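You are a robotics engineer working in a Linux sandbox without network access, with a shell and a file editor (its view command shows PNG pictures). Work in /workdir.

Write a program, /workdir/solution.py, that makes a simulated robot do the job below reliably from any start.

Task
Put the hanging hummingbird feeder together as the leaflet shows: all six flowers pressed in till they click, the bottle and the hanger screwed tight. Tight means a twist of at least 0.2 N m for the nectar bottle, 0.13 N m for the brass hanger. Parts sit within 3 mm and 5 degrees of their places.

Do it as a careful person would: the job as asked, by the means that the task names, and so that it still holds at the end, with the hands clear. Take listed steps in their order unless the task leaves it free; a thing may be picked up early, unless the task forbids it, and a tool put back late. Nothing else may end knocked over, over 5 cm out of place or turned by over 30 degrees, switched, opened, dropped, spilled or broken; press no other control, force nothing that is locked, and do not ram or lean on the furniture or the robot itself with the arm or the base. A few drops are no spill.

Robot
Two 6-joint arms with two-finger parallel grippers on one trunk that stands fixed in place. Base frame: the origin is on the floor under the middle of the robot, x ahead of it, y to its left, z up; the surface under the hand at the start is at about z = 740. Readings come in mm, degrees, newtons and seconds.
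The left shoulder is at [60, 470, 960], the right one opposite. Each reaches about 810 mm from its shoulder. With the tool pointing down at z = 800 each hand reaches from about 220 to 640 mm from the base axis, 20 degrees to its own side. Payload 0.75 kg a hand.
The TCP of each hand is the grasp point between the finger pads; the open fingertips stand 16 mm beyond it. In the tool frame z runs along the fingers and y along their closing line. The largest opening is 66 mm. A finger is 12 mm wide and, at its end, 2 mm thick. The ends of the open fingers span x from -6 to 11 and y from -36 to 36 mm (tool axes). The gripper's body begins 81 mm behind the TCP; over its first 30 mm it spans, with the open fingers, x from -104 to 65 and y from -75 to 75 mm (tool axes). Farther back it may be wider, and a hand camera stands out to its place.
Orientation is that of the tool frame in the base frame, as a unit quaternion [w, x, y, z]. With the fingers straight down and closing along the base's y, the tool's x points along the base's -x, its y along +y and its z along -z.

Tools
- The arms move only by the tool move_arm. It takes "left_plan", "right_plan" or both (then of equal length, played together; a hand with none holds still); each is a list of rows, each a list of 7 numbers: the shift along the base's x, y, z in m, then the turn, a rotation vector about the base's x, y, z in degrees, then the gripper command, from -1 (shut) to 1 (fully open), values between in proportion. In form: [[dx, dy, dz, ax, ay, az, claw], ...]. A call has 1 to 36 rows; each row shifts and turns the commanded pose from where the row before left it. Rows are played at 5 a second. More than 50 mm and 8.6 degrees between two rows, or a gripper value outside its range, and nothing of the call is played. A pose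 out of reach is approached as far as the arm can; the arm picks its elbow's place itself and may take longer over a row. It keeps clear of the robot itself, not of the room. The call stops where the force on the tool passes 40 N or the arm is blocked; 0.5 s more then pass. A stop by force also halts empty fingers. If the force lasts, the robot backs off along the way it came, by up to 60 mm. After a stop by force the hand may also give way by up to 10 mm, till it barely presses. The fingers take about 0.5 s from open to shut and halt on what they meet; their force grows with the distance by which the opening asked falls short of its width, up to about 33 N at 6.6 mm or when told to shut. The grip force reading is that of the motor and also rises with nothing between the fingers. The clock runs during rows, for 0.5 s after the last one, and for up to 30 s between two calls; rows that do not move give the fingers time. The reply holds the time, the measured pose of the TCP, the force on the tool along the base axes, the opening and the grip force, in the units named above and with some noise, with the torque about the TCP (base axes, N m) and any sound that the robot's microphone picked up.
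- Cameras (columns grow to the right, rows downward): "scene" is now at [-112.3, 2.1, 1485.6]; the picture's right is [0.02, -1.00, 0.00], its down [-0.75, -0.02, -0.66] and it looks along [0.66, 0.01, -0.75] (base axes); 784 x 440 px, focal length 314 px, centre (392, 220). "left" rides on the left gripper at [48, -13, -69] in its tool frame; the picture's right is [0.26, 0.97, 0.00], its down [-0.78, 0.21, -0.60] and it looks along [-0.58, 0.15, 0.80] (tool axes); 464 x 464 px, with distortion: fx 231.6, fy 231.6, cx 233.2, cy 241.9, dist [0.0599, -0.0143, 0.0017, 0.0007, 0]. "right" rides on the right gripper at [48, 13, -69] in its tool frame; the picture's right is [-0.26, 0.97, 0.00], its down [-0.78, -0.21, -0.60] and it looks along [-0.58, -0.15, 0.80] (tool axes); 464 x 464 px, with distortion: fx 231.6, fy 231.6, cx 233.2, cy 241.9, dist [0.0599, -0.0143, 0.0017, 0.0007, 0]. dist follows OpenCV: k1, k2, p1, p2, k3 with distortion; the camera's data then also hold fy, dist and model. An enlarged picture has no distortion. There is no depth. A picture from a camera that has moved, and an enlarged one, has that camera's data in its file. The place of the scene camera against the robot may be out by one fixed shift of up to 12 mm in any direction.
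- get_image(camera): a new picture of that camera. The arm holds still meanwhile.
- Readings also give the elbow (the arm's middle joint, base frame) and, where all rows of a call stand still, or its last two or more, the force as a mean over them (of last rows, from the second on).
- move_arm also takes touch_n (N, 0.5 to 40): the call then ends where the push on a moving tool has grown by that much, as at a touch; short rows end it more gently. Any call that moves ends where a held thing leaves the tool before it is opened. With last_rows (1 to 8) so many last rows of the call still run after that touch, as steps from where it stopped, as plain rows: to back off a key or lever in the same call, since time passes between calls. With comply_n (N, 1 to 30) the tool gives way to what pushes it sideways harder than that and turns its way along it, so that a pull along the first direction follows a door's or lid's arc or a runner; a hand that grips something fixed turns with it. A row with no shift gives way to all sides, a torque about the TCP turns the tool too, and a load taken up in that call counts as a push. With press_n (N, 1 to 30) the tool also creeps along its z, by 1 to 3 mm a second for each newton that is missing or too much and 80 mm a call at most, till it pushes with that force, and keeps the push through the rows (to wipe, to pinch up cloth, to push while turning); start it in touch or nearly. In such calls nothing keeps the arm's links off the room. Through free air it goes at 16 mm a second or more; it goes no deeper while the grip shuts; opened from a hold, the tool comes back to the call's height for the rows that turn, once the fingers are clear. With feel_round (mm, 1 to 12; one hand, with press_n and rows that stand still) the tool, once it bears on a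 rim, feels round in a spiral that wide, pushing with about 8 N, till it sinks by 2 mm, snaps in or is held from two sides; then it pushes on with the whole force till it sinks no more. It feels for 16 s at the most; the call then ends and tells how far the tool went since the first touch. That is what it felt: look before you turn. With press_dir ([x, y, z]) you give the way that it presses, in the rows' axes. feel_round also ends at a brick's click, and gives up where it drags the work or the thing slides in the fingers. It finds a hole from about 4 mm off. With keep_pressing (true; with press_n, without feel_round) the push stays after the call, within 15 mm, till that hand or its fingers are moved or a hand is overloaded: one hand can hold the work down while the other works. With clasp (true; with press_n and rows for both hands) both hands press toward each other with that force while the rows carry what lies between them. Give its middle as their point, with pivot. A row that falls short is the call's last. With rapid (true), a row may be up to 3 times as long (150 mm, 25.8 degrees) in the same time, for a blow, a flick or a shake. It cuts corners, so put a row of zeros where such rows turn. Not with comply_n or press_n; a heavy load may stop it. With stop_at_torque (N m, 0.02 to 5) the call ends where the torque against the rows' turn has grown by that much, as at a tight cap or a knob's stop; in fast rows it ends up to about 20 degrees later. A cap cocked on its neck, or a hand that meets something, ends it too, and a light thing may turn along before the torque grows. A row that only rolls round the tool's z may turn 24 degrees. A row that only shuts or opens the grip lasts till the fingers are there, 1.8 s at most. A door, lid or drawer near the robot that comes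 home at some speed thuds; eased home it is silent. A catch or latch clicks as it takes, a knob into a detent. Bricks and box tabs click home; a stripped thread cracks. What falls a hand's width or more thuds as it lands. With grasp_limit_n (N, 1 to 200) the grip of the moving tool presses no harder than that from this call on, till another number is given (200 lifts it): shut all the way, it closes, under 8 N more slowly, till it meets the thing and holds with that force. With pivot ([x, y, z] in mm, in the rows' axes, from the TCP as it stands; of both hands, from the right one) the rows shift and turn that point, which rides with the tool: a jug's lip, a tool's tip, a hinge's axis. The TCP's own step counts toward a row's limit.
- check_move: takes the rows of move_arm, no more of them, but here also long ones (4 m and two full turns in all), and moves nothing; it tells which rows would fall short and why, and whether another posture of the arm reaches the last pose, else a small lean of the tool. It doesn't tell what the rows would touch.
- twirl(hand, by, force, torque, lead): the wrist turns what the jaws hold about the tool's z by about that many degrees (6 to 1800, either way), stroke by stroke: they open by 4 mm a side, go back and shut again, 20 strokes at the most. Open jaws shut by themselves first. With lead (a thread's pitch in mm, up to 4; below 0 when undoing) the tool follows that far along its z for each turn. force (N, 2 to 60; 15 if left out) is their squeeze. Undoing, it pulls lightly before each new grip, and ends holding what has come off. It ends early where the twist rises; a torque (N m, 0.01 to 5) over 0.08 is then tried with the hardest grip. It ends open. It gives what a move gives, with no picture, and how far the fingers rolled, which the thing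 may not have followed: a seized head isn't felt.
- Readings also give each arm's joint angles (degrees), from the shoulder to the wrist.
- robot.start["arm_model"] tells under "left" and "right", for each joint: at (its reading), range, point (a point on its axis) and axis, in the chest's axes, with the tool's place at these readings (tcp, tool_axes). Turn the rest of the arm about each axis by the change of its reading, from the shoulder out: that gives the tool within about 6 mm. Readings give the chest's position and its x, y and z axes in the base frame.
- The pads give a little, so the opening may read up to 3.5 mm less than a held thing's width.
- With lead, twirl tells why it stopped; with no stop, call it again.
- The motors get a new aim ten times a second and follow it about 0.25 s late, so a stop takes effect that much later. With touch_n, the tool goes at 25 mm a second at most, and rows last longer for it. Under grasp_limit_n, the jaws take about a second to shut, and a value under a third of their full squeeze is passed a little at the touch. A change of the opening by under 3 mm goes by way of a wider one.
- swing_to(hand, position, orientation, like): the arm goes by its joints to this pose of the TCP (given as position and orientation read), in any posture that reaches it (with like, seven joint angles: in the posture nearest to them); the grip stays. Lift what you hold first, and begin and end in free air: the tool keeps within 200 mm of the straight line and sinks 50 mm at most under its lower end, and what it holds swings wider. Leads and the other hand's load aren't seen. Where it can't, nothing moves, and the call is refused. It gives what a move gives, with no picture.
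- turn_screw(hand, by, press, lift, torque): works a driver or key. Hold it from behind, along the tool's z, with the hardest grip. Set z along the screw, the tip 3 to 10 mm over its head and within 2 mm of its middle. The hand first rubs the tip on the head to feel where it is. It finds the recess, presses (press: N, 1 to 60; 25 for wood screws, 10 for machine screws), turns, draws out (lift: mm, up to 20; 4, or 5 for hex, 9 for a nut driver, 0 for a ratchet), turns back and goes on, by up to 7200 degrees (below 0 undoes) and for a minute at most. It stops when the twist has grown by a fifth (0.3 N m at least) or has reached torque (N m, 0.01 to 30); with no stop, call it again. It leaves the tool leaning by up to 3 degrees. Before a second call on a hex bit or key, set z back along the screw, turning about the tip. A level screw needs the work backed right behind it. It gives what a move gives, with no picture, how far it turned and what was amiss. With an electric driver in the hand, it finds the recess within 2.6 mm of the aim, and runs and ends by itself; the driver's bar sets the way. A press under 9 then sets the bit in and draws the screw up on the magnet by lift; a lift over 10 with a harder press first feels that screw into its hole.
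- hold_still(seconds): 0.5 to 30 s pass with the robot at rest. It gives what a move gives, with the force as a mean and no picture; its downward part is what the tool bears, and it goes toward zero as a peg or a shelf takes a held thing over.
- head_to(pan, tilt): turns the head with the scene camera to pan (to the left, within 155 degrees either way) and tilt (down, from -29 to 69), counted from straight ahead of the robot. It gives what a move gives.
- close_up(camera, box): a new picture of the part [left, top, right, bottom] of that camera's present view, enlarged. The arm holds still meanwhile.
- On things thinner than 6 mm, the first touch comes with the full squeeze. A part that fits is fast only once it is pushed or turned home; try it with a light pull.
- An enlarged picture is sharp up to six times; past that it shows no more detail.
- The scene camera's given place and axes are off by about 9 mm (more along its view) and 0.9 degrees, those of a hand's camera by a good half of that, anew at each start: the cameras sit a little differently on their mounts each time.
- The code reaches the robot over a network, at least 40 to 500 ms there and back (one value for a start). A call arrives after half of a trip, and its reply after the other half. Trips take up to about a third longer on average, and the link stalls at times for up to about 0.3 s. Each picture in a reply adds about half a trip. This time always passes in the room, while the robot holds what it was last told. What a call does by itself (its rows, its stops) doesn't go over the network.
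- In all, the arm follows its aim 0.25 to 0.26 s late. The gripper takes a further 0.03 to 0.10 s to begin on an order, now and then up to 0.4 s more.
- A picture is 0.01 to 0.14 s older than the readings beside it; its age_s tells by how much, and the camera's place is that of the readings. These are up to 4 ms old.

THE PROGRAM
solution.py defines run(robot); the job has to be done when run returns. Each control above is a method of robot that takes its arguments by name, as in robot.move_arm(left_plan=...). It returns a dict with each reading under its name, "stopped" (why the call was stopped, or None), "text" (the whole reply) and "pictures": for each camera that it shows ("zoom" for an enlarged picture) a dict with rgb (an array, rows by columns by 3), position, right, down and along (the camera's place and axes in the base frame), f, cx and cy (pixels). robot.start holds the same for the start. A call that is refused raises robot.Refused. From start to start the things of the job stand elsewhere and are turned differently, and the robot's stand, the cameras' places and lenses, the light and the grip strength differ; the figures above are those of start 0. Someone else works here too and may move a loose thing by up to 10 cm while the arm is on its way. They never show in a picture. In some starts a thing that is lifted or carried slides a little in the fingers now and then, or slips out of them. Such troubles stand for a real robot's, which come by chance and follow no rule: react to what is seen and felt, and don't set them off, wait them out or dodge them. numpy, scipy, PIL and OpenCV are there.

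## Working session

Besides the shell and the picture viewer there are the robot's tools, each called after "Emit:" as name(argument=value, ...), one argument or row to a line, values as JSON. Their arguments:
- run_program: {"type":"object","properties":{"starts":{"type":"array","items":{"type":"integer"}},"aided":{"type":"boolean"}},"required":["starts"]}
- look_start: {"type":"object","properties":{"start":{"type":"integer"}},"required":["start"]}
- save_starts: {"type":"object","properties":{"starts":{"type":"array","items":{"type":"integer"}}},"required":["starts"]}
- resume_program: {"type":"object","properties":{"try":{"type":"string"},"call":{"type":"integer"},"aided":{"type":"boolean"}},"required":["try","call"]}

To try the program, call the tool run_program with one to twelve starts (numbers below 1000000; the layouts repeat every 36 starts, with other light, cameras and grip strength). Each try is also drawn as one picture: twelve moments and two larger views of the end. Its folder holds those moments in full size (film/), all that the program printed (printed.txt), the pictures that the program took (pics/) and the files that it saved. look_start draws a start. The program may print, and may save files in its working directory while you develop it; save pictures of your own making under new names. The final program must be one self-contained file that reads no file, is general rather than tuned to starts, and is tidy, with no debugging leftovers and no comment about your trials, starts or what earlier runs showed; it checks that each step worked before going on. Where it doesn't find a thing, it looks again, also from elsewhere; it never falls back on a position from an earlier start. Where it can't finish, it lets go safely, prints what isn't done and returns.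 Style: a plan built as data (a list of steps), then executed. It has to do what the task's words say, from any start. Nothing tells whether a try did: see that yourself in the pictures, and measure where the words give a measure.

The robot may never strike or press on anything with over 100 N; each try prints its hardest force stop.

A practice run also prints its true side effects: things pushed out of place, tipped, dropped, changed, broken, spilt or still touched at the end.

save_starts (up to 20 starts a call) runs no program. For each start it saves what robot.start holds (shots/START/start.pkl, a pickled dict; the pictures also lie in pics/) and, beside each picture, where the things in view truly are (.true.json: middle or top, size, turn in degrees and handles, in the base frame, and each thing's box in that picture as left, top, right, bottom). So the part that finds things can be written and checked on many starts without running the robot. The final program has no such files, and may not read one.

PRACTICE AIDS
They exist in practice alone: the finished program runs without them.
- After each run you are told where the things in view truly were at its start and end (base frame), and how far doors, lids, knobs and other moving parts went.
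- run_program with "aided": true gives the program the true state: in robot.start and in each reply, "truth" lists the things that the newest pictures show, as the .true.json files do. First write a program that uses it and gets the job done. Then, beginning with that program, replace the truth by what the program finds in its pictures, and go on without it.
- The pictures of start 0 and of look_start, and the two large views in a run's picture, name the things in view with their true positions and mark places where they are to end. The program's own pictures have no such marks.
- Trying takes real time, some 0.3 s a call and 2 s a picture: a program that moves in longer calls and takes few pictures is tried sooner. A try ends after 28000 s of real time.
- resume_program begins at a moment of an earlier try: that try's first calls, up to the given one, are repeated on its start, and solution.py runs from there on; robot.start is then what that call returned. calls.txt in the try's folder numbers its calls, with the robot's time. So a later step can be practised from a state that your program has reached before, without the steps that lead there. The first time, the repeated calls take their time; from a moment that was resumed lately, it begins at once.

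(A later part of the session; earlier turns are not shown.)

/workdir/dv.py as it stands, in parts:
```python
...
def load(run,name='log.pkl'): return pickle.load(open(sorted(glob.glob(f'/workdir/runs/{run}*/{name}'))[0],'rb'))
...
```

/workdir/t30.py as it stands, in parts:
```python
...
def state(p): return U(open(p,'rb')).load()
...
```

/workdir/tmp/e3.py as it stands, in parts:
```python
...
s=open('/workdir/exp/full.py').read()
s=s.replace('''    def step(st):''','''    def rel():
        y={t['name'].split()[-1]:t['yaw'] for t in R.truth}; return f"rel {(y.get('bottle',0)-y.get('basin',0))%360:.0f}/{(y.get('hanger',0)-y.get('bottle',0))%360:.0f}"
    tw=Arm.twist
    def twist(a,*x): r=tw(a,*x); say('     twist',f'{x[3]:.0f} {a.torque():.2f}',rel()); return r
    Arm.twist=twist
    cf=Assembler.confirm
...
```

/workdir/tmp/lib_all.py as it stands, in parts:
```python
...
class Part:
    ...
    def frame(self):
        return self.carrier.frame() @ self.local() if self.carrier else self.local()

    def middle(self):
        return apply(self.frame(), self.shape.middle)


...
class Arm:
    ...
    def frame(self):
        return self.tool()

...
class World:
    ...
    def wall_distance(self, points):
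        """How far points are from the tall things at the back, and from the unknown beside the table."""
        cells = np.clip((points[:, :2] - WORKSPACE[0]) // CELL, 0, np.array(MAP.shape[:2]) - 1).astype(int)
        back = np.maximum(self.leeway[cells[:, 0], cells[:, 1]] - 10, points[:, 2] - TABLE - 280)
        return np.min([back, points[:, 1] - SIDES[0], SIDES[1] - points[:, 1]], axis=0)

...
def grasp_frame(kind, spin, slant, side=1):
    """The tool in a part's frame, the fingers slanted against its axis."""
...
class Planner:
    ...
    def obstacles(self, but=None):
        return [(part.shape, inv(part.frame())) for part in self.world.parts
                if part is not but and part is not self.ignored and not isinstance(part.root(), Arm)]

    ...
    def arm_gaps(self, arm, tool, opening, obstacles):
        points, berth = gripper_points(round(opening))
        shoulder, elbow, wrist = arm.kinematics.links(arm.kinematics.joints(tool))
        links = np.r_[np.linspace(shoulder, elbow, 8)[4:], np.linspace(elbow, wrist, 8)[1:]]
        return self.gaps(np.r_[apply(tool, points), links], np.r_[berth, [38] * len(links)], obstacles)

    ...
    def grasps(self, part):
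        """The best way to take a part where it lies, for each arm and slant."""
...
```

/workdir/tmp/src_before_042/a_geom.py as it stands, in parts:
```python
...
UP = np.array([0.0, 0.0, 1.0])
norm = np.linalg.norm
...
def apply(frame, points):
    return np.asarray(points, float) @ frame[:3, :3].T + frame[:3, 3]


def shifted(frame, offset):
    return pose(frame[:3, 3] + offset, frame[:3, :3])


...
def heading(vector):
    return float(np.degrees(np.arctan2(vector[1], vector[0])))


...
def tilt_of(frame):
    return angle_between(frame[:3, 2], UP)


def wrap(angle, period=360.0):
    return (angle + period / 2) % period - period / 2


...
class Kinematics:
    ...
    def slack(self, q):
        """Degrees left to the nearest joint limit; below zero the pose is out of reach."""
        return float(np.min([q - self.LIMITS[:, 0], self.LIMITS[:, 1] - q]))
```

```bash
cd /workdir && cat src/c_parts.py src/f_arm.py; cat t30.py t31.py sn.py; cat exp/full.py
```

```text
class Kind(NamedTuple):
    """What is known of a sort of part before it is seen."""
    shape: Shape
    colour: int          # by which it is looked for
    period: float        # turn after which it looks the same; 0 for any
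    rests: dict          # the odds of each tilt of its axis at which it can lie, the likeliest first
    grip: tuple          # where the fingers pinch it: (radius, height)
    width: float         # across that place
    bite: float          # how far the fingertips reach past that place
    sag: float = 0.0     # how much lower it is pinched from the side
    rights: float = 0.0  # the lean from which it falls back on its foot
    count: int = 1
    screwed: bool = False
    heavy: bool = False


PORTS = around(6, 43.7, 5.0)
EYELET = [(10.9 + 2.2 * np.cos(a), 2.2 * np.sin(a)) for a in np.linspace(0, 2 * np.pi, 9)]
PETAL = [(0, 10.4), (6.4, 10.4), (6.5, 16.7), (5.5, 18), (0, 18)]
SPOKES = [spoke @ pose(axes=turn((-90, 0, 0))) for spoke in around(6, 0.0, 4.3)]
KINDS = {
    "ring": Kind(
        Shape((RED, tube(83, 91.9, 0, 8.9)), (RED, tube(63, 66.9, 0, 8.9)),
              *[(RED, rod(2.9, 67, 83), spoke) for spoke in SPOKES]),
        RED, 60, {0: 1}, (87.5, 4.5), 9, 3.5),
    "cover": Kind(
        Shape((RED, [(17.4, 0), (63, 0), (63, 5), (22.8, 5), (22.8, 18.4), (17.4, 18.4), (17.4, 0)]),
              *[(DARK, [(0, 0.05), (4.2, 0.05)], port) for port in PORTS]),
        RED, 60, {0: 1}, (0, 11.5), 45.6, 5, sag=-4),
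    "basin": Kind(
        Shape((WHITE, [(0, 0), (67, 0), (67, 11.8), (62.3, 11.8), (60.1, 31.8), (56.5, 31.8),
                       (56.5, 10), (0, 10)]),
              (RED, tube(12.5, 16.4, 10, 48))),
        RED, 0, {0: 1}, (0, 39), 32.8, 8, heavy=True),
    "bottle": Kind(
        Shape((WHITE, rod(11.9, 0, 12.7)), (RED, rod(21.2, 12.7, 15.8)),
              (WHITE, [(0, 15.8), (20.2, 15.8), (25.8, 25), (29, 34), (29, 111.8), (0, 111.8)]),
              (RED, rod(3.7, 125.9, 152)), (YELLOW, rod(3.7, 152, 162)),
              (RED, [(0, 111.8), (29, 111.8), (29, 122.9), (26.5, 125.9), (0, 125.9)])),
        RED, 0, {0: 1, 90: 1}, (0, 110), 58, 10, sag=22, screwed=True),
    "moat": Kind(
        Shape((GREEN, [(4.5, 0), (26, 0), (26, 22.2), (24, 22.2), (24, 7), (8, 7), (8, 26),
                       (4.5, 26), (4.5, 0)])),
        GREEN, 0, {0: 1, 90: 0.65}, (0, 13), 52, 7, rights=24),
    "flower": Kind(
        Shape((YELLOW, [(0, 0), (2.7, 0), (3.6, 1.5), (3.6, 10.4), (0, 10.4)]),
              *[(YELLOW, PETAL, petal) for petal in around(5, 5.2)], (DARK, [(0, 13.6), (2, 13.6)])),
        YELLOW, 72, {0: 1, 47: 0.9, 180: 0.75, 90: 0.65}, (0, 14.5), 22.4, 2.8, count=6),
    "hanger": Kind(
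        Shape((YELLOW, [(0, 0), (13, 0), (13, 14.7), (12, 16.7), (0, 16.7)]),
              (YELLOW, EYELET, pose((0, 0, 28.4), turn((90, 0, 0))))),
        YELLOW, 180, {0: 1, 111: 0.9}, (0, 9), 26, 5, rights=24, screwed=True),
}

TABLE = 740.0
WORKSPACE = np.array([[205.0, -430.0], [790.0, 790.0]])
SIDES = (-700.0, 810.0)
FINGER_EDGE = np.array([[-16.5, 3.9, -24], [-2.2, 0, 16], [7.6, 0, 16], [7.6, 2.3, 16], [13.8, 14.9, -14]])
FINGERTIP = np.array([2.0, 0.0, 16.0])
WIDE_OPEN = 66.0


# ---------------------------------------------------------------------- arms

class Arm:
    """One arm: its readings, its true pose by the belief, and moves that allow for its friction."""

    FLEX = variance(0.9, 0.25)
    PLAY = np.array([0.13, 1.1, 0.4, 0.2, 0.25, 0.2])
    LEAST_MOVE = np.array([0.0, 0.5, 0.9, 0.7, 0.0, 0.7])

    def __init__(self, robot, hand, belief):
        self.robot, self.hand, self.belief = robot, hand, belief
        self.kinematics = Kinematics(robot.start["arm_model"][hand], np.array(robot.start["chest position"]))
        belief.fade((hand, "joints"), 0.0, variance((1.5, 2.0, 2.0), (2.0, 2.0, 3.0)))
        belief.fade((hand, "flex"), 0.0, self.FLEX)
        belief.fade((hand, "mount"), 0.0, variance((3.5, 3.5, 6.0), 0.4))
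        self.lead, self.claw, self.q, self.clicks = np.zeros(6), WIDE_OPEN, None, 0
        self.read(robot.start)
        self.mount = inv(self.kinematics.tool(self.q)) @ View(robot.start["pictures"][hand], hand).reported

    def read(self, reply):
        w, *xyz = reply[self.hand + "_orientation"]
        q = self.kinematics.joints(pose(reply[self.hand + "_position"], Rotation.from_quat([*xyz, w]).as_matrix()))
        if self.q is not None:
            keep = np.exp(-norm(q - self.q) / 60)
            self.belief.fade((self.hand, "flex"), keep, (1 - keep ** 2) * self.FLEX)
        self.q, self.reply, sounds = q, reply, str(reply.get("heard"))
        self.clicks += sounds.count("snap") + sounds.count("click") - sounds.count("pop")
        self.opening, self.force = reply[self.hand + "_opening"], np.array(reply[self.hand + "_force"])

    def tool(self, q=None):
        """Where the tool truly is at these readings."""
        q = self.q if q is None else q
        return nudged(self.kinematics.tool(q + self.belief[self.hand, "joints"]), self.belief[self.hand, "flex"])

    def frame(self):
        return self.tool()

    def blocks(self):
        return [(self.hand, "joints"), (self.hand, "flex")]

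    def joints(self, tool):
        """The readings at which the tool truly has this pose."""
        flex = nudged(np.eye(4), self.belief[self.hand, "flex"])
        return self.kinematics.joints(tool @ inv(flex)) - self.belief[self.hand, "joints"]

    def slack(self, tool):
        offsets = self.belief[self.hand, "joints"]
        q = self.kinematics.joints(tool)
        return min(self.kinematics.slack(q), self.kinematics.slack(q - offsets))

    def camera(self):
        """The hand camera in the tool frame."""
        return nudged(self.mount, self.belief[self.hand, "mount"])

    def line(self, start, end, step=20.0, **limits):
        """Joint readings along a straight line of the tool."""
        gap = difference(start, end)
        count = int(max(norm(gap[:3]) / step, norm(gap[3:]) / 5)) + 1
        path = [self.joints(blend(start, end, (k + 1) / count)) for k in range(count)]
        return [self.kinematics.limited(q, **limits) for q in path]

    def arc(self, start, end, step=35.0):
        """Joint readings along an eased straight line of the joints."""
        gap = difference(self.tool(start), self.tool(end))
        count = int(1.5 * max(norm(gap[:3]) / step, abs(end - start).max() / 9, norm(gap[3:]) / 7.5)) + 1
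        return [start + (end - start) * (0.5 - 0.5 * np.cos(np.pi * (k + 1) / count)) for k in range(count)]

    def send(self, rows, **options):
        plan = [[*(row[:3] / 1000), *row[3:], 2 * self.claw / WIDE_OPEN - 1] for row in rows]
        self.read(self.robot.move_arm(**{self.hand + "_plan": np.array(plan).tolist()}, **options))
        return self.reply["stopped"]

    def play(self, aims, settle=0, **options):
        """Move the command as the tool moves along these joint angles. Tells of a stop."""
        rows = []
        for a, b in itertools.pairwise(self.kinematics.tool(aim) for aim in aims):
            row = np.r_[b[:3, 3] - a[:3, 3], turn_vector(b[:3, :3] @ a[:3, :3].T)]
            count = int(max(norm(row[:3]) / 49, norm(row[3:]) / 8.5)) + 1
            rows += [row / count] * count
        rows += [np.zeros(6)] * settle
        for first in range(0, len(rows), 36):
            if self.send(rows[first:first + 36], **options):
                return self.reply["stopped"]
        return None

    def follow(self, path, settle=0, **options):
        """Go through these joint readings; the command leads each joint by its play. Tells of a stop."""
        aims, last, lead = [self.q + self.lead], self.q, self.lead
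        for q in path:
            moving = abs(q - last) > 0.02
            lead = np.where(moving, np.sign(q - last) * self.PLAY, lead)
            last = np.where(moving, q, last)
            aims.append(q + lead)
        stopped = self.play(aims, settle, **options)
        self.lead = np.zeros(6) if stopped else lead
        return stopped

    def overbent(self):
        """Whether the elbow has swung past straight, from where the arm cannot draw in."""
        return self.reply[self.hand + "_joint angles"][3] < self.kinematics.kink + 1

    def rebend(self):
        """Bring an overbent elbow back: with the wrist at its stop, the arm has to use it to pitch the tool."""
        for shoulder, elbow in [(-8, 0), (-16, 32)] * 3:
            if self.overbent():
                q = self.q.copy()
                q[[1, 2, 4]] = np.take(self.reply[self.hand + "_joint angles"], (1, 3, 5))
                self.play(np.linspace(q, q + (0, shoulder, elbow, 0, Kinematics.LIMITS[4, 1] - q[4], 0), 9), settle=2)

    def step_to(self, goal, point):
        """Readings that bring a point of the tool to its goal without tiny moves of joints that stick."""
        def miss(q):
            tool = self.tool(q)
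            return np.r_[(apply(tool, point) - apply(goal, point)) * (1, 1, 0.5),
                         0.2 * turn_vector(tool[:3, :3] @ goal[:3, :3].T)]

        q, free = self.kinematics.limited(self.joints(goal)), np.ones(6, bool)
        slopes = np.stack([miss(q + 0.01 * e) - miss(q) for e in np.eye(6)], 1) / 0.01
        for joint in (5, 3, 2, 1):
            if abs(q - self.q)[joint] < self.LEAST_MOVE[joint]:
                q[joint], free[joint] = self.q[joint], False
                q[free] -= np.linalg.lstsq(slopes[:, free], miss(q), rcond=None)[0]
        return q

    def reach(self, goal, point=FINGERTIP, tolerance=0.8, step=15.0, tries=4):
        """Go straight to a true pose and correct what the readings show to be missing, unless the tool is borne up."""
        for _ in range(tries):
            q = self.step_to(goal, point)
            if self.follow(self.line(self.tool(), self.tool(q), step), settle=2):
                break
            miss = apply(goal, point) - apply(self.tool(), point)
            if (norm(miss[:2]) < tolerance and abs(miss[2]) < 4.5) or (miss[2] < -2 and self.force[2] > 12):
                break
        return self.reply["stopped"]

    def pushing(self, force):
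        """The options that make a call push straight down."""
        lower = self.kinematics.tool(self.joints(shifted(self.tool(), -10 * UP)))
        return {"press_n": force, "press_dir": unit(lower[:3, 3] - self.kinematics.tool(self.q)[:3, 3]).tolist()}

    def press(self, force, rows, **options):
        """Creep straight down till the tool pushes with this force."""
        self.lead = np.zeros(6)
        return self.send(np.zeros((rows, 6)), **self.pushing(force), **options)

    def twist(self, centre, angle, step, force):
        """Turn clockwise about an upright axis while pushing down."""
        start, count = shifted(self.tool(), -centre), int(np.ceil(angle / step))
        path = [self.joints(pose(centre, about_z(-angle * (k + 1) / count)) @ start) for k in range(count)]
        return self.follow(path, **self.pushing(force))

    def torque(self):
        """The twist that the wrist bears against a clockwise turn."""
        return -self.kinematics.tool(self.q)[:3, 2] @ self.reply[self.hand + "_ft_torque"]

    def grip(self, opening, **options):
        self.claw = float(np.clip(opening, 0, WIDE_OPEN))
        self.send(np.zeros((2, 6)), **options)
from dv import *
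import lib_all, io
class U(pickle.Unpickler):
    def persistent_load(s,i):
        if i=='robot': return None
        a,b=i.split(':'); return KINDS[b] if a=='kind' else KINDS[b].shape if a=='shape' else getattr(lib_all,b)
    def find_class(s,m,n):
        return getattr(lib_all,n) if hasattr(lib_all,n) and not m.startswith(('numpy','scipy','builtins','collections','copyreg','functools')) else super().find_class(m,n)
def state(p): return U(open(p,'rb')).load()
def states(run): return sorted(glob.glob(f'runs/{run}/state*.pkl'),key=lambda f:int(f.split('state')[-1][:-4]))
if __name__=='__main__':
  for r in sorted(glob.glob('runs/041_start*')):
    S=states(r[5:])
    for f in (S[1],S[-1]):
        A=state(f); A=A[0] if isinstance(A,tuple) else A; B=A.world.belief
        print(f[5:],'L',B['left','mount'],B['left','joints'],'R',B['right','mount'][:3])
from t30 import *
import json
from PIL import Image
def pic(f):
    d=json.load(open(f[:-3]+'json')); d['rgb']=np.array(Image.open(f).convert('RGB')); return d
def draw(v,tool,opening,col,im):
    for side in (-1,1):
        e=v.project(apply(tool,(FINGER_EDGE+[0,opening/2,0])*[1,side,1]))
        cv2.polylines(im,[np.round(e*16).astype(np.int32)],False,col,1,cv2.LINE_AA,4)
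if __name__=='__main__':
  ims=[]
  for a in sys.argv[1:]:
    r,hand,ns=a.split(':'); r=r.replace('_','_start'); A=state(states(r)[1]); A=A[0] if isinstance(A,tuple) else A
    W=A.world; arm=W.arms[hand]; F=sorted(glob.glob(f'runs/{r}/pics/*_{hand}.png'))
    for n in ns.split(','):
        f=F[int(n)]; v=View(pic(f),hand,W.gains[hand]); im=np.clip(v.rgb*1.5,0,255).astype(np.uint8)[:,:,::-1].copy()
        fit=v.find_fingers(inv(arm.mount),65.9); fit2=v.find_fingers(inv(arm.camera()),65.9)
        print(f,difference(arm.mount,inv(fit.frame)),'%.2f'%fit.support,'| from belief',difference(arm.mount,inv(fit2.frame)),'%.2f'%fit2.support,'belief',W.belief[hand,'mount'][:3])
        draw(v,inv(arm.mount),65.9,(0,255,255),im); draw(v,fit.frame,65.9,(0,255,0),im); draw(v,inv(arm.camera()),65.9,(255,0,0),im); ims.append(im[100:400])
  while len(ims)%3: ims.append(ims[0]*0)
  cv2.imwrite('tmp/m.png',np.vstack([np.hstack(ims[i:i+3]) for i in range(0,len(ims),3)]))
# sn.py RUN:n:name[:held] ... : replays a missed look, shows the part's edges
from fitshape import *
def show(v,p,fr,o,size=500):
    P,n,s=v.outline(p.shape,fr,o); uv=v.project(apply(fr,P)); off,found=v.edges(uv,n,s,2.5) if len(P) else ([],[])
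    h=np.clip(v.project(apply(fr,p.shape.hull)),0,464); c=(h.min(0)+h.max(0))/2; r=max(np.ptp(h,axis=0).max()*.6,30); k=size/2/r; o_=c-r
    im=cv2.warpAffine(np.clip(v.rgb,0,255).astype(np.uint8)[:,:,::-1],np.array([[k,0,-o_[0]*k],[0,k,-o_[1]*k]]),(size,size),flags=cv2.INTER_CUBIC)
    for u,f_,d in zip(uv,found,off): cv2.circle(im,tuple(np.round((u-o_)*k).astype(int)),2,(0,255,0) if f_ and abs(d)<1.2 else (0,255,255) if f_ else (255,0,0),-1)
    return im
def pick_part(W,v,name):
    return min((p for p in W.parts if p.name==name),key=lambda p:norm(p.middle()-W.arms[v.camera].tool()[:3,3]))
if __name__=='__main__':
  ims=[]
  for a in sys.argv[1:]:
    r,n,name=a.split(':'); W,v=snap(f"runs/{r.replace('_','_start')}/snap{n}.gz"); p=pick_part(W,v,name); last={}
    bf=W.best_fit
    def best_fit(view,kind,guess,doubt,reach,others):
        f=bf(view,kind,guess,doubt,reach,others)
        if kind is p.kind and norm((W.eye(v)@guess-p.frame())[:3,3])<20:
            g=inv(W.eye(v))@p.frame(); print(a,'sd',np.sqrt(np.diag(doubt)),'reach %.1f'%reach,'guess',difference(g,guess,p.shape.middle)[:3],'fit',difference(g,f.frame,p.shape.middle),'sup %.2f'%f.support,f.seen); last.setdefault('f',f)
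        return f
    W.best_fit=best_fit; s=W.observe(v); print('  ->',s[p],s[p] or W.seek(v,p,(2,5)))
    ims.append(show(v,p,last['f'].frame if last else inv(W.eye(v))@p.frame(),W.things(v,p)))
  cv2.imwrite('tmp/m.png',np.hstack(ims))
RESUME=None
def true_rel(R,p):
    T=[t for t in R.truth if p.name in t['name'].split()]; B=[t for t in R.truth if 'basin' in t['name'] or 'cover' in t['name'] and p.name not in('cover','ring','basin')]
    if not T or not B: return '?'
    t=min(T,key=lambda t:norm(p.middle()-t['centre'])); d=np.array(t['centre'])-B[0]['centre']
    return f"r{norm(d[:2]):.0f}z{t['centre'][2]:.0f}t{t['tilt']}"
def run(robot):
    R=Rec(robot); install(R); first=0
    if RESUME:
        w,first=restore(R,RESUME)
        for a in w.arms: a.reply=robot.start
    else: w=Assembler(R)
    do=w.do; h=Assembler.height
    def height(s,p,st):
        v=h(s,p,st); say(f'   height {v:.1f} entry {st.entry} true {true_rel(R,p)}'); return v
    Assembler.height=height
    def rel():
        y={t['name'].split()[-1]:t['yaw'] for t in R.truth}; return f"rel {(y.get('bottle',0)-y.get('basin',0))%360:.0f}/{(y.get('hanger',0)-y.get('bottle',0))%360:.0f}"
    tw=Arm.twist
    def twist(a,*x): r=tw(a,*x); say('     twist',f'{x[3]:.0f} {a.torque():.2f}',rel()); return r
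    Arm.twist=twist
    cf=Assembler.confirm
    def confirm(s,p,*x):
        if p.kind.screwed: say('     after',rel())
        return cf(s,p,*x)
    Assembler.confirm=confirm
    def step(st):
        k=next(i for i,x in enumerate(PLAN) if x is st); w.__dict__.pop('do'); checkpoint(R,(w,k),st.part); w.do=step
        n=ncall(R); ok=do(st); p=w.named(st.part,True)
        say(f"= {st.part} {'ok' if ok else 'FAILED'} {n}-{ncall(R)}",*[true_rel(R,q) for q in p]); return ok
    w.do=step
    try: say('= left',[s.part for s in w.work(PLAN[first:])],f'cpu {time.process_time():.0f}')
    except Exception: say('= CRASH',traceback.format_exc()[-900:].replace('\n','\n= '))
```

```bash
cd /workdir && python3 -c "import dv" && cat > t40.py <<'E'
from t30 import *
w,k=state('runs/042_start24/state447.pkl'); W=w.world; P=w.planner
b=[p for p in W.parts if p.name=='bottle'][0]
print(b.frame().round(2),b.middle(),'fitter',P.fitter.hand,P.site)
for p in W.parts: print(p.name,p.fitted,p.middle().round())
print([ (s.top[:3,3].round(),s.half) for s in W.slabs])
print('wall',W.wall_distance(apply(b.frame(),b.shape.hull)).min())
kind=b.kind; frame=b.frame(); up=frame[2,:3]; tilt=tilt_of(frame); obs=P.obstacles()
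for arm in W.arms.values():
  print(arm.hand,norm((b.middle()-arm.kinematics.shoulder)[:2]), W.belief[arm.hand,'joints'].round(1))
  for way in (1,-1):
    for roll in (0,14,-14,28,-28,40,-40,50,-50):
      out=[]
      for lean in (0,24,-24,39,-39,49,-49):
        g=grasp_frame(kind,heading(-way*up)+roll,wrap(way*tilt+lean)); t=frame@g
        sl=min(arm.slack(t),arm.slack(shifted(t,25*UP))+2)
        out.append(f"{lean}:{sl:.0f}/{P.arm_gaps(arm,t,66,obs).min():.0f}" if sl>-8 else f"{lean}:--")
      if any('--' not in o for o in out): print(way,roll,*out)
print(len(P.grasps(b)))
E
python3 t40.py; sed -n '/^class Kinematics/,$p' src/a_geom.py
```

```text
[[ -0.97   0.03   0.25 700.7 ]
 [  0.25  -0.     0.97  56.07]
 [  0.03   1.    -0.   769.8 ]
 [  0.     0.     0.     1.  ]] [721.19 134.44 769.59] fitter left [493.2  241.66 739.98]
cover True [494. 240. 781.]
ring True [495. 240. 756.]
basin True [494. 240. 764.]
moat False [382. 185. 753.]
flower True [521. 275. 775.]
flower True [537. 234. 775.]
flower True [510. 199. 776.]
flower True [477. 281. 776.]
flower True [467. 206. 776.]
flower True [451. 247. 776.]
hanger False [463. 107. 761.]
bottle False [721. 134. 770.]
[(array([505., -55., 749.]), (130, 120)), (array([ 447., -130.,  761.]), (64, 41)), (array([582.,   7., 765.]), (31, 31)), (array([571., 482., 749.]), (130, 120)), (array([622., 476., 759.]), (7, 100)), (array([519., 488., 759.]), (7, 100))]
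wall 32.42640687119285
left 741.3356246225667 [ 0.6 -0.1  0.3 -1.2  0.5  5.5]
1 0 0:-8/-12 24:-- -24:-- 39:-- -39:-- 49:-- -49:--
1 -50 0:-3/-6 24:-- -24:-3/-6 39:-- -39:-- 49:-- -49:--
-1 0 0:-8/-3 24:-- -24:-- 39:-- -39:-- 49:-- -49:--
-1 -50 0:-3/-6 24:-3/-7 -24:-- 39:-- -39:-- 49:-- -49:--
right 895.830494189345 [ 1.7  0.3 -0.2 -4.3 -0.2  3.2]
0
class Kinematics:
    """Closed-form model of one arm; all six angles count right-handed."""

    LIMITS = np.array([[-174, 174], [-99, 70], [17, 172], [-174, 174], [8, 126], [-175, 175]])

    def __init__(self, model, chest):
        points = np.array(model["point"], float)
        self.shoulder = points[1] + chest
        upper = points[3] - points[1]
        self.upper = norm(upper)
        self.fore = norm(points[5] - points[3])
        self.hand = norm(np.array(model["tcp"]) - points[5])
        self.kink = angle_between(upper, UP) - model["at"][1]

    def links(self, q):
        """Where the shoulder, the elbow and the wrist are."""
        upper, fore = (about_z(q[0]) @ about_y(q[1] + bend)[:, 2] for bend in (self.kink, q[2]))
        return np.cumsum([self.shoulder, upper * self.upper, fore * self.fore], axis=0)

    def tool(self, q):
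        axes = about_z(q[0]) @ about_y(q[1] + q[2]) @ about_z(q[3]) @ about_y(q[4]) @ about_z(q[5])
        return pose(self.links(q)[2] + axes[:, 2] * self.hand, axes)

    def joints(self, tool):
        wrist = tool[:3, 3] - tool[:3, 2] * self.hand - self.shoulder
        cosine = (wrist @ wrist - self.upper ** 2 - self.fore ** 2) / (2 * self.upper * self.fore)
        bend = np.arccos(np.clip(cosine, -1, 1))
        lean = np.arctan2(norm(wrist[:2]), wrist[2]) - np.arctan2(
            self.fore * np.sin(bend), self.upper + self.fore * cosine)
        bend, lean, waist = np.degrees(bend), np.degrees(lean), heading(wrist)
        m = (about_z(waist) @ about_y(lean + bend)).T @ tool[:3, :3]
        return np.array([waist, lean - self.kink, bend + self.kink, heading(m[:, 2]),
                         np.degrees(np.arccos(np.clip(m[2, 2], -1, 1))),
                         heading([-m[2, 0], m[2, 1]])])

    def limited(self, q, elbow=17.5):
        """The nearest joints within their ranges, the wrist drawn in till the elbow has this much bend."""
        if q[2] < elbow:
            reach, least = (self.links(joints)[2] - self.shoulder for joints in (q, (0, 0, elbow)))
            q = self.joints(shifted(self.tool(q), unit(reach) * norm(least) - reach))
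        return np.clip(q, self.LIMITS[:, 0] + 0.5, self.LIMITS[:, 1] - 0.5)

    def slack(self, q):
        """Degrees left to the nearest joint limit; below zero the pose is out of reach."""
        return float(np.min([q - self.LIMITS[:, 0], self.LIMITS[:, 1] - q]))
```

```bash
cd /workdir && ls runs/042_start24 | head -40; ls runs/042_start24/film; grep -n "bottle" runs/042_start24/printed.txt | head -30
```

```text
calls.txt
film
film.png
look0010.jpg
look0012.jpg
look0014.jpg
look0016.jpg
look0019.jpg
look0021.jpg
look0023.jpg
look0026.jpg
look0028.jpg
look0035.jpg
look0037.jpg
look0042.jpg
look0044.jpg
look0046.jpg
look0052.jpg
look0054.jpg
look0058.jpg
look0063.jpg
look0065.jpg
look0069.jpg
look0071.jpg
look0073.jpg
look0080.jpg
look0082.jpg
look0084.jpg
look0087.jpg
look0090.jpg
look0094.jpg
look0096.jpg
look0097.jpg
look0099.jpg
look0101.jpg
look0110.jpg
look0112.jpg
look0115.jpg
look0120.jpg
look0123.jpg
00_0s.png
01_83s.png
02_128s.png
03_207s.png
04_350s.png
05_558s.png
06_780s.png
07_980s.png
08_1086s.png
09_1245s.png
10_1343s.png
11_1449s.png
2:bottle onto basin: the bottle is out of reach
3:bottle onto basin: the bottle is out of reach
4:bottle onto basin: the bottle is out of reach
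5:bottle onto basin: the bottle is out of reach
6:bottle onto basin: no loose bottle is to be seen
7:bottle onto basin: the bottle is out of reach
8:bottle onto basin: the bottle is out of reach
9:bottle onto basin: the bottle is out of reach
```

View /workdir/runs/042_start24/film/00_0s.png

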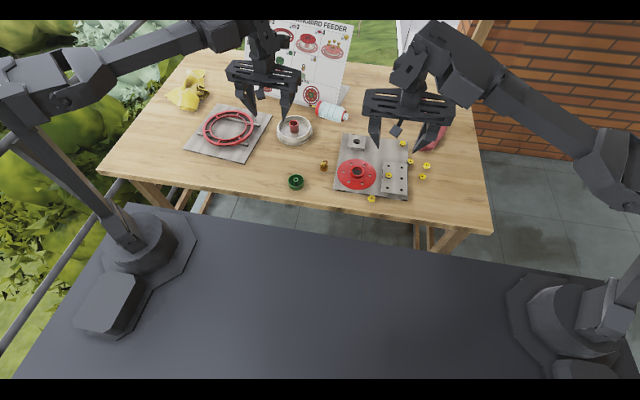

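```bash
cd /workdir && ls shots | tr '\n' ' '; python3 - <<'E'
import json,glob
import numpy as np
for s in sorted(glob.glob('shots/*'),key=lambda s:int(s.split('/')[1])):
    f=glob.glob(s+'/pics/*scene*.true.json')
    if not f: continue
    T=json.load(open(f[0])); T=T if isinstance(T,list) else T.get('things',T)
    out=[]
    for t in T:
        if any(k in t['name'] for k in ('bottle','hanger','moat')):
            c=np.array(t['centre']); out.append(f"{t['name'].split()[-1]} {c.round().astype(int).tolist()} t{t.get('tilt')} d{np.hypot(c[0]-60,c[1]-470):.0f}/{np.hypot(c[0]-60,c[1]+470):.0f}")
    print(s,*out)
E
```

```text
0 1 10 11 12 13 14 15 16 17 18 19 2 20 24 27 3 4 5 6 7 8 9 shots/0 moat [673, -162, 753] t0 d880/686 bottle [511, -120, 830] t0 d743/571 hanger [675, -80, 761] t0 d825/728
shots/1 moat [500, -118, 762] t0 d734/563 bottle [627, 1, 821] t0 d736/737 hanger [610, 116, 761] t0 d654/804
shots/2 moat [659, 202, 753] t0 d656/900 bottle [534, 150, 821] t0 d572/780 hanger [478, -9, 770] t0 d636/622
shots/3 moat [590, 33, 753] t0 d687/731 bottle [407, -85, 830] t0 d655/518 hanger [532, -104, 750] t111 d743/597
shots/4 moat [486, 143, 753] t0 d537/746 bottle [402, -91, 830] t0 d657/510 hanger [211, 50, 761] t0 d446/541
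shots/5 moat [353, 219, 753] t0 d386/749 bottle [268, 360, 821] t0 d235/856 hanger [546, 10, 770] t0 d669/683
shots/6 moat [624, -116, 753] t0 d813/666 bottle [480, 164, 821] t0 d520/760 hanger [490, 77, 761] t0 d583/696
shots/7 moat [624, 193, 753] t0 d628/870 bottle [575, 31, 821] t0 d677/718 hanger [608, -41, 761] t0 d749/696
shots/8 moat [518, -246, 762] t0 d850/510 bottle [628, -137, 821] t0 d831/658 hanger [416, -25, 761] t0 d610/570
shots/9 moat [272, 34, 753] t0 d485/547 bottle [333, -313, 821] t0 d829/315 hanger [240, -73, 761] t0 d572/436
shots/10 moat [398, 22, 762] t0 d561/597 bottle [498, 409, 821] t0 d442/982 hanger [353, -186, 761] t0 d718/408
shots/11 moat [537, 156, 753] t0 d571/787 bottle [587, -61, 821] t0 d748/667 hanger [477, 105, 750] t111 d554/710
shots/12 moat [487, 13, 762] t0 d625/645 bottle [501, 264, 769] t90 d487/856 hanger [335, -111, 761] t0 d643/452
shots/13 moat [528, 60, 753] t0 d622/707 bottle [556, -190, 821] t0 d826/570 hanger [438, -157, 770] t0 d732/491
shots/14 moat [549, -133, 762] t0 d776/594 bottle [321, 114, 821] t0 d441/640 hanger [623, -88, 761] t0 d793/680
shots/15 moat [504, 27, 762] t0 d627/666 bottle [571, 211, 821] t0 d573/851 hanger [258, 82, 761] t0 d436/586
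shots/16 moat [392, -307, 753] t0 d845/370 bottle [623, -40, 821] t0 d760/708 hanger [494, -62, 770] t0 d687/596
shots/17 moat [319, 112, 753] t0 d442/637 bottle [410, 69, 821] t0 d532/643 hanger [466, -270, 761] t0 d844/453
shots/18 moat [525, -5, 762] t0 d665/658 bottle [359, 375, 821] t0 d314/896 hanger [447, -65, 770] t0 d660/560
shots/19 moat [449, -172, 753] t0 d751/490 bottle [487, 201, 821] t0 d505/795 hanger [525, -42, 770] t0 d692/632
shots/20 moat [482, -2, 762] t0 d633/630 bottle [667, 108, 769] t90 d707/838 hanger [460, -122, 751] t103 d714/530
shots/24 moat [383, 185, 753] t0 d431/730 bottle [724, 136, 769] t90 d743/899 hanger [464, 107, 761] t0 d543/704
shots/27 moat [466, -198, 753] t0 d782/489 bottle [329, 381, 821] t0 d283/893 hanger [456, -117, 750] t111 d708/530
```

```bash
cd /workdir && cp -r src tmp/src_before_043 && cat > t41.py <<'E'
from t30 import *
w,k=state('runs/042_start24/state447.pkl'); W=w.world; P=w.planner
b=[p for p in W.parts if p.name=='bottle'][0]
frame=b.frame(); up=frame[2,:3]; tilt=tilt_of(frame); obs=P.obstacles()
arm=W.arms['left']; K=arm.kinematics; print(K.upper,K.fore,K.hand,K.kink)
for h,wd in ((140,7.4),(150,7.4),(157,7.4),(6.5,23.8)):
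  kind=b.kind._replace(grip=(0,h),width=wd,sag=0,bite=4); print('stub',h)
  for way in (1,-1):
    for roll in (28,-28,42,-42,50,-50,56,-56,62,-62):
      out=[]
      for lean in (0,12,-12,24,-24,39,-39):
        g=grasp_frame(kind,heading(-way*up)+roll,wrap(way*tilt+lean)); t=frame@g
        sl=min(arm.slack(t),arm.slack(shifted(t,25*UP))+2)
        out.append(f"{lean}:{sl:.0f}/{P.arm_gaps(arm,t,wd+12,obs).min():.0f}" if sl>-3 else f"{lean}:--")
      if any('--' not in o for o in out): print(way,roll,*out)
E
python3 t41.py
```

```text
305.8152710379258 300.01458297889457 199.7149218260869 11.227514776087904
stub 140
1 -42 0:-1/0 12:-- -12:-0/3 24:-- -24:-- 39:-- -39:--
1 -50 0:3/0 12:-1/-4 -12:4/5 24:-- -24:0/4 39:-- -39:--
1 -56 0:2/0 12:1/-4 -12:-0/5 24:-- -24:2/-0 39:-- -39:--
1 -62 0:2/0 12:-1/-4 -12:1/-4 24:-- -24:2/-10 39:-- -39:--
-1 -42 0:-1/1 12:-0/3 -12:-- 24:-- -24:-- 39:-- -39:--
-1 -50 0:3/1 12:4/6 -12:-1/-3 24:0/6 -24:-- 39:-- -39:--
-1 -56 0:2/1 12:-0/6 -12:1/-3 24:2/-0 -24:-- 39:-- -39:--
-1 -62 0:2/0 12:1/-4 -12:1/-4 24:-3/-10 -24:-- 39:-- -39:--
stub 150
1 -42 0:-0/6 12:-- -12:0/2 24:-- -24:-- 39:-- -39:--
1 -50 0:4/6 12:-0/3 -12:4/6 24:-- -24:0/6 39:-- -39:--
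1 -56 0:1/6 12:1/3 -12:0/6 24:-- -24:2/-0 39:-- -39:--
1 -62 0:1/0 12:0/-4 -12:1/-4 24:-- -24:2/-10 39:-- -39:--
-1 -42 0:-0/6 12:0/2 -12:-- 24:-- -24:-- 39:-- -39:--
-1 -50 0:4/6 12:4/6 -12:-0/3 24:0/6 -24:-- 39:-- -39:--
-1 -56 0:1/6 12:0/6 -12:1/3 24:2/-0 -24:-- 39:-- -39:--
-1 -62 0:1/0 12:1/-4 -12:2/-4 24:-3/-10 -24:-- 39:-- -39:--
stub 157
1 -42 0:0/6 12:-- -12:0/3 24:-- -24:-- 39:-- -39:--
1 -50 0:4/6 12:0/6 -12:4/6 24:-- -24:0/6 39:-- -39:--
1 -56 0:-0/6 12:2/6 -12:1/6 24:-- -24:2/-0 39:-- -39:--
1 -62 0:1/0 12:1/-4 -12:2/-4 24:-- -24:2/-10 39:-- -39:--
-1 -42 0:0/6 12:0/3 -12:-- 24:-- -24:-- 39:-- -39:--
-1 -50 0:4/6 12:4/6 -12:0/6 24:0/6 -24:-- 39:-- -39:--
-1 -56 0:-0/6 12:1/6 -12:2/6 24:2/-0 -24:-- 39:-- -39:--
-1 -62 0:1/0 12:2/-4 -12:2/-4 24:-- -24:-- 39:-- -39:--
stub 6.5
1 -62 0:-- 12:-- -12:-3/-4 24:-- -24:-- 39:-- -39:--
-1 -62 0:-- 12:-3/-4 -12:-- 24:-- -24:-- 39:-- -39:--
```

```bash
cd /workdir && python3 sn.py 042_20:436:hanger 042_20:494:hanger 042_20:624:hanger 042_20:660:hanger; sed -n '/    def refine/,$p' src/d_view.py
```

```text
042_20:436:hanger sd [1.87 1.68 2.32 1.39 1.38 1.68] reach 4.0 guess [ 3.48 -1.47  1.29] fit [ 4.25 -1.96  2.99 -0.9   0.64 -0.09] sup 0.31 23
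042_20:436:hanger sd [2.77 2.75 3.58 6.54 5.29 2.96] reach 4.0 guess [ 3.48 -1.47  1.29] fit [ 4.9  -1.28  2.92 -4.21  3.37 -1.79] sup 0.42 32
042_20:436:hanger sd [ 5.74  6.02  7.69 17.23 13.76  6.58] reach 4.0 guess [ 3.48 -1.47  1.29] fit [ 5.72 -0.41  2.76 -7.64  6.32 -2.99] sup 0.38 28
  -> False False
042_20:494:hanger sd [ 4.31  3.89  2.25  1.03  1.03 40.75] reach 4.0 guess [ 6.77 -0.27  2.31] fit [ 8.86 -2.1   3.29 -0.16 -0.11 44.74] sup 0.35 20
042_20:494:hanger sd [ 5.15  4.81  2.32  1.25  1.25 41.62] reach 4.0 guess [ 6.77 -0.27  2.31] fit [ 8.88 -2.03  3.37 -0.25 -0.01 44.48] sup 0.37 21
042_20:494:hanger sd [ 8.75  8.55  2.39  1.43  1.43 46.71] reach 4.0 guess [ 6.77 -0.27  2.31] fit [  5.89  -0.07   1.25  -0.03  -0.23 -64.77] sup 0.33 20
  -> False False
042_20:624:hanger sd [ 3.99  3.56  1.98  1.01  1.01 10.2 ] reach 4.0 guess [ 4.36 -1.67  0.57] fit [ 4.37 -1.72  0.52  0.02 -0.16 44.95] sup 0.20 10
042_20:624:hanger sd [ 4.89  4.54  2.06  1.23  1.23 13.27] reach 4.0 guess [ 4.36 -1.67  0.57] fit [ 4.36 -1.71  0.53  0.03 -0.26 44.95] sup 0.20 10
042_20:624:hanger sd [ 8.6   8.41  2.14  1.42  1.42 25.02] reach 4.0 guess [ 4.36 -1.67  0.57] fit [ 4.37 -1.72  0.48  0.05 -0.3  44.95] sup 0.21 10
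  -> False False
042_20:660:hanger sd [3.63 3.93 1.99 1.01 1.01 7.86] reach 4.0 guess [ 1.28 12.77 -1.88] fit [ 1.45 15.25 -2.6  -0.08 -0.16  4.58] sup 0.17 10
042_20:660:hanger sd [ 4.6   4.84  2.07  1.23  1.23 11.56] reach 4.0 guess [ 0.68 15.75 -2.28] fit [ 0.97 15.15 -2.25  0.49 -0.   40.53] sup 0.21 12
  -> False False
    def refine(self, shape, frame, doubt, reach=3.0, others=()):
        """Fit a part whose edges lie within reach (mm) of where frame puts them."""
        scale = self.scale(apply(frame, shape.middle))
        return self.align(lambda at: self.outline(shape, at, others),
                          lambda change: nudged(frame, change, shape.middle), doubt, reach * scale, 0.35 * scale)

    def match(self, shape, frame, reach, others=()):
        """Slide a part's colours over the picture by up to reach (mm): the best pose and its score."""
        middle = apply(frame, shape.middle)
        corners = np.clip(self.project(apply(frame, shape.hull)), -20, self.size + 20)
        cell = max(1.0, np.ptp(corners, axis=0).max() / (40 + shape.extent / 3))
        count = np.ceil(np.ptp(corners, axis=0) / cell).astype(int) + 9
        slide = int(min(reach * self.scale(middle) / cell, 120)) + 1
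        pixels = grid(*(np.arange(-slide, n + slide) - 4 for n in count)) * cell + corners.min(0)
        drawn = self.cast([(shape, frame), *others], pixels[slide:-slide, slide:-slide])
        colours, _, owners = (a.reshape(count) for a in drawn)
        rgb, shown = self.sample(pixels), self.shows(pixels, 0).astype(np.float32)
        hits, weights = np.zeros((2, 2 * slide + 1, 2 * slide + 1))
        for colour in shape.colours:
            inside = (colours == colour) & (owners == 0)
            if inside.sum() > 3:
                band = ndimage.binary_dilation(inside, iterations=3) & (colours != colour)
                alike = 0.5 + likeness(rgb, colour)
                if colour == DARK:
                    alike = 3 - 3.5 * rgb.max(2) / (ndimage.grey_closing(rgb.max(2), size=11) + 1)
                    band[:] = False
                alike = np.clip(alike, 0, 1).astype(np.float32) * shown
                template = inside - band * (0.2 if colour == WHITE else 0.8)
                area = cv2.matchTemplate(shown, inside.astype(np.float32), cv2.TM_CCORR)
                share = cv2.matchTemplate(alike, template.astype(np.float32), cv2.TM_CCORR)
                hits += share / np.maximum(area, 0.7 * inside.sum()) * inside.sum() ** 0.25
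                weights += inside.sum() ** 0.25
        scores = hits / np.maximum(weights, 1e-9)
        best = np.array(np.unravel_index(scores.argmax(), scores.shape))
        ray = self.rays(self.project(middle) + (best - slide) * cell)[0]
        return shifted(frame, ray * middle[2] / ray[2] - middle), float(scores.max())

    def quality(self, shape, fit, others):
        """How well both the edges and the colours bear a fit out, up to 1."""
        return fit.support * self.match(shape, fit.frame, 0, others)[1] if fit.seen > 10 else 0.0

    def clutter(self, kind, frame, others):
        """The share of a small part's surroundings that has its colour and is no known part: cloth or leaves."""
        if kind.colour == RED:
            return 0.0
        middle = apply(frame, kind.shape.middle)
        circle = np.array([about_z(angle)[:2, 0] for angle in range(0, 360, 10)]) * self.scale(middle)
        pixels = np.array([self.project(middle) + circle * (kind.shape.extent + gap) for gap in (4, 9, 14, 19)])
        alike = np.maximum(*(likeness(self.sample(pixels), colour) for colour in (YELLOW, GREEN))).ravel() > -0.5
        return np.mean(alike & (self.cast(others, pixels)[2] < 0))

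    def find_fingers(self, tool, opening):
        """Fit the fingertips; tool is about where the tool frame lies in the camera's."""
        points, tangents = [], []
        for side in (-1, 1):
            edge = (FINGER_EDGE + [0, opening / 2, 0]) * [1, side, 1]
            for first, count in ((0, 14), (1, 5), (3, 14)):
                points += list(np.linspace(edge[first], edge[first + 1], count + 2)[1:-1])
                tangents += [unit(edge[first + 1] - edge[first]) * side] * count
        points, tangents = np.array(points), np.array(tangents)
        steps = np.arange(-12, 13, 2.0)
        guesses = [shifted(tool, offset) for offset in grid(steps, steps, np.arange(-18, 19, 2.0)).reshape(-1, 3)]
        pixels = self.project(np.array([apply(guess, points) for guess in guesses]))
        across = 4 * self.normals(tool, points, tangents)
        lighter = np.log((self.sample(pixels - across).max(2) + 5) / (self.sample(pixels + across).max(2) + 5))
        guess = guesses[np.clip(lighter, -0.3, 0.5).sum(1).argmax()]
        sides = np.tile([NOTHING, DARK], (len(points), 1))
        return self.align(lambda at: (points, self.normals(at, points, tangents), sides),
                          lambda change: nudged(guess, change), np.diag([25, 25, 25, 1, 1, 1.0]), 8, 1)

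    def block_fingers(self, tool, opening):
        """Mark what the fingers hide."""
        wedges = []
        for side in (-1, 1):
            edge = self.project(apply(tool, (FINGER_EDGE + [0, opening / 2, 0]) * [1, side, 1]))
            ends = [edge[a] + 900 * unit(edge[a] - edge[b]) for a, b in ((4, 3), (0, 1))]
            wedges.append(np.r_[edge, ends].round().astype(np.int32))
        for wedge in wedges if opening > 15 else [cv2.convexHull(np.concatenate(wedges))]:
            cv2.fillPoly(self.blocked, [wedge], 1)
        grey = (self.rgb.max(2) < 105) & (np.ptp(self.rgb, axis=2) < 22)
        bulge = cv2.morphologyEx(grey.astype(np.uint8), cv2.MORPH_OPEN, np.ones((17, 17)))
        self.blocked |= bulge & cv2.dilate(self.blocked, np.ones((61, 61)))
        self.blocked = cv2.dilate(self.blocked, np.ones((7, 7)))
```

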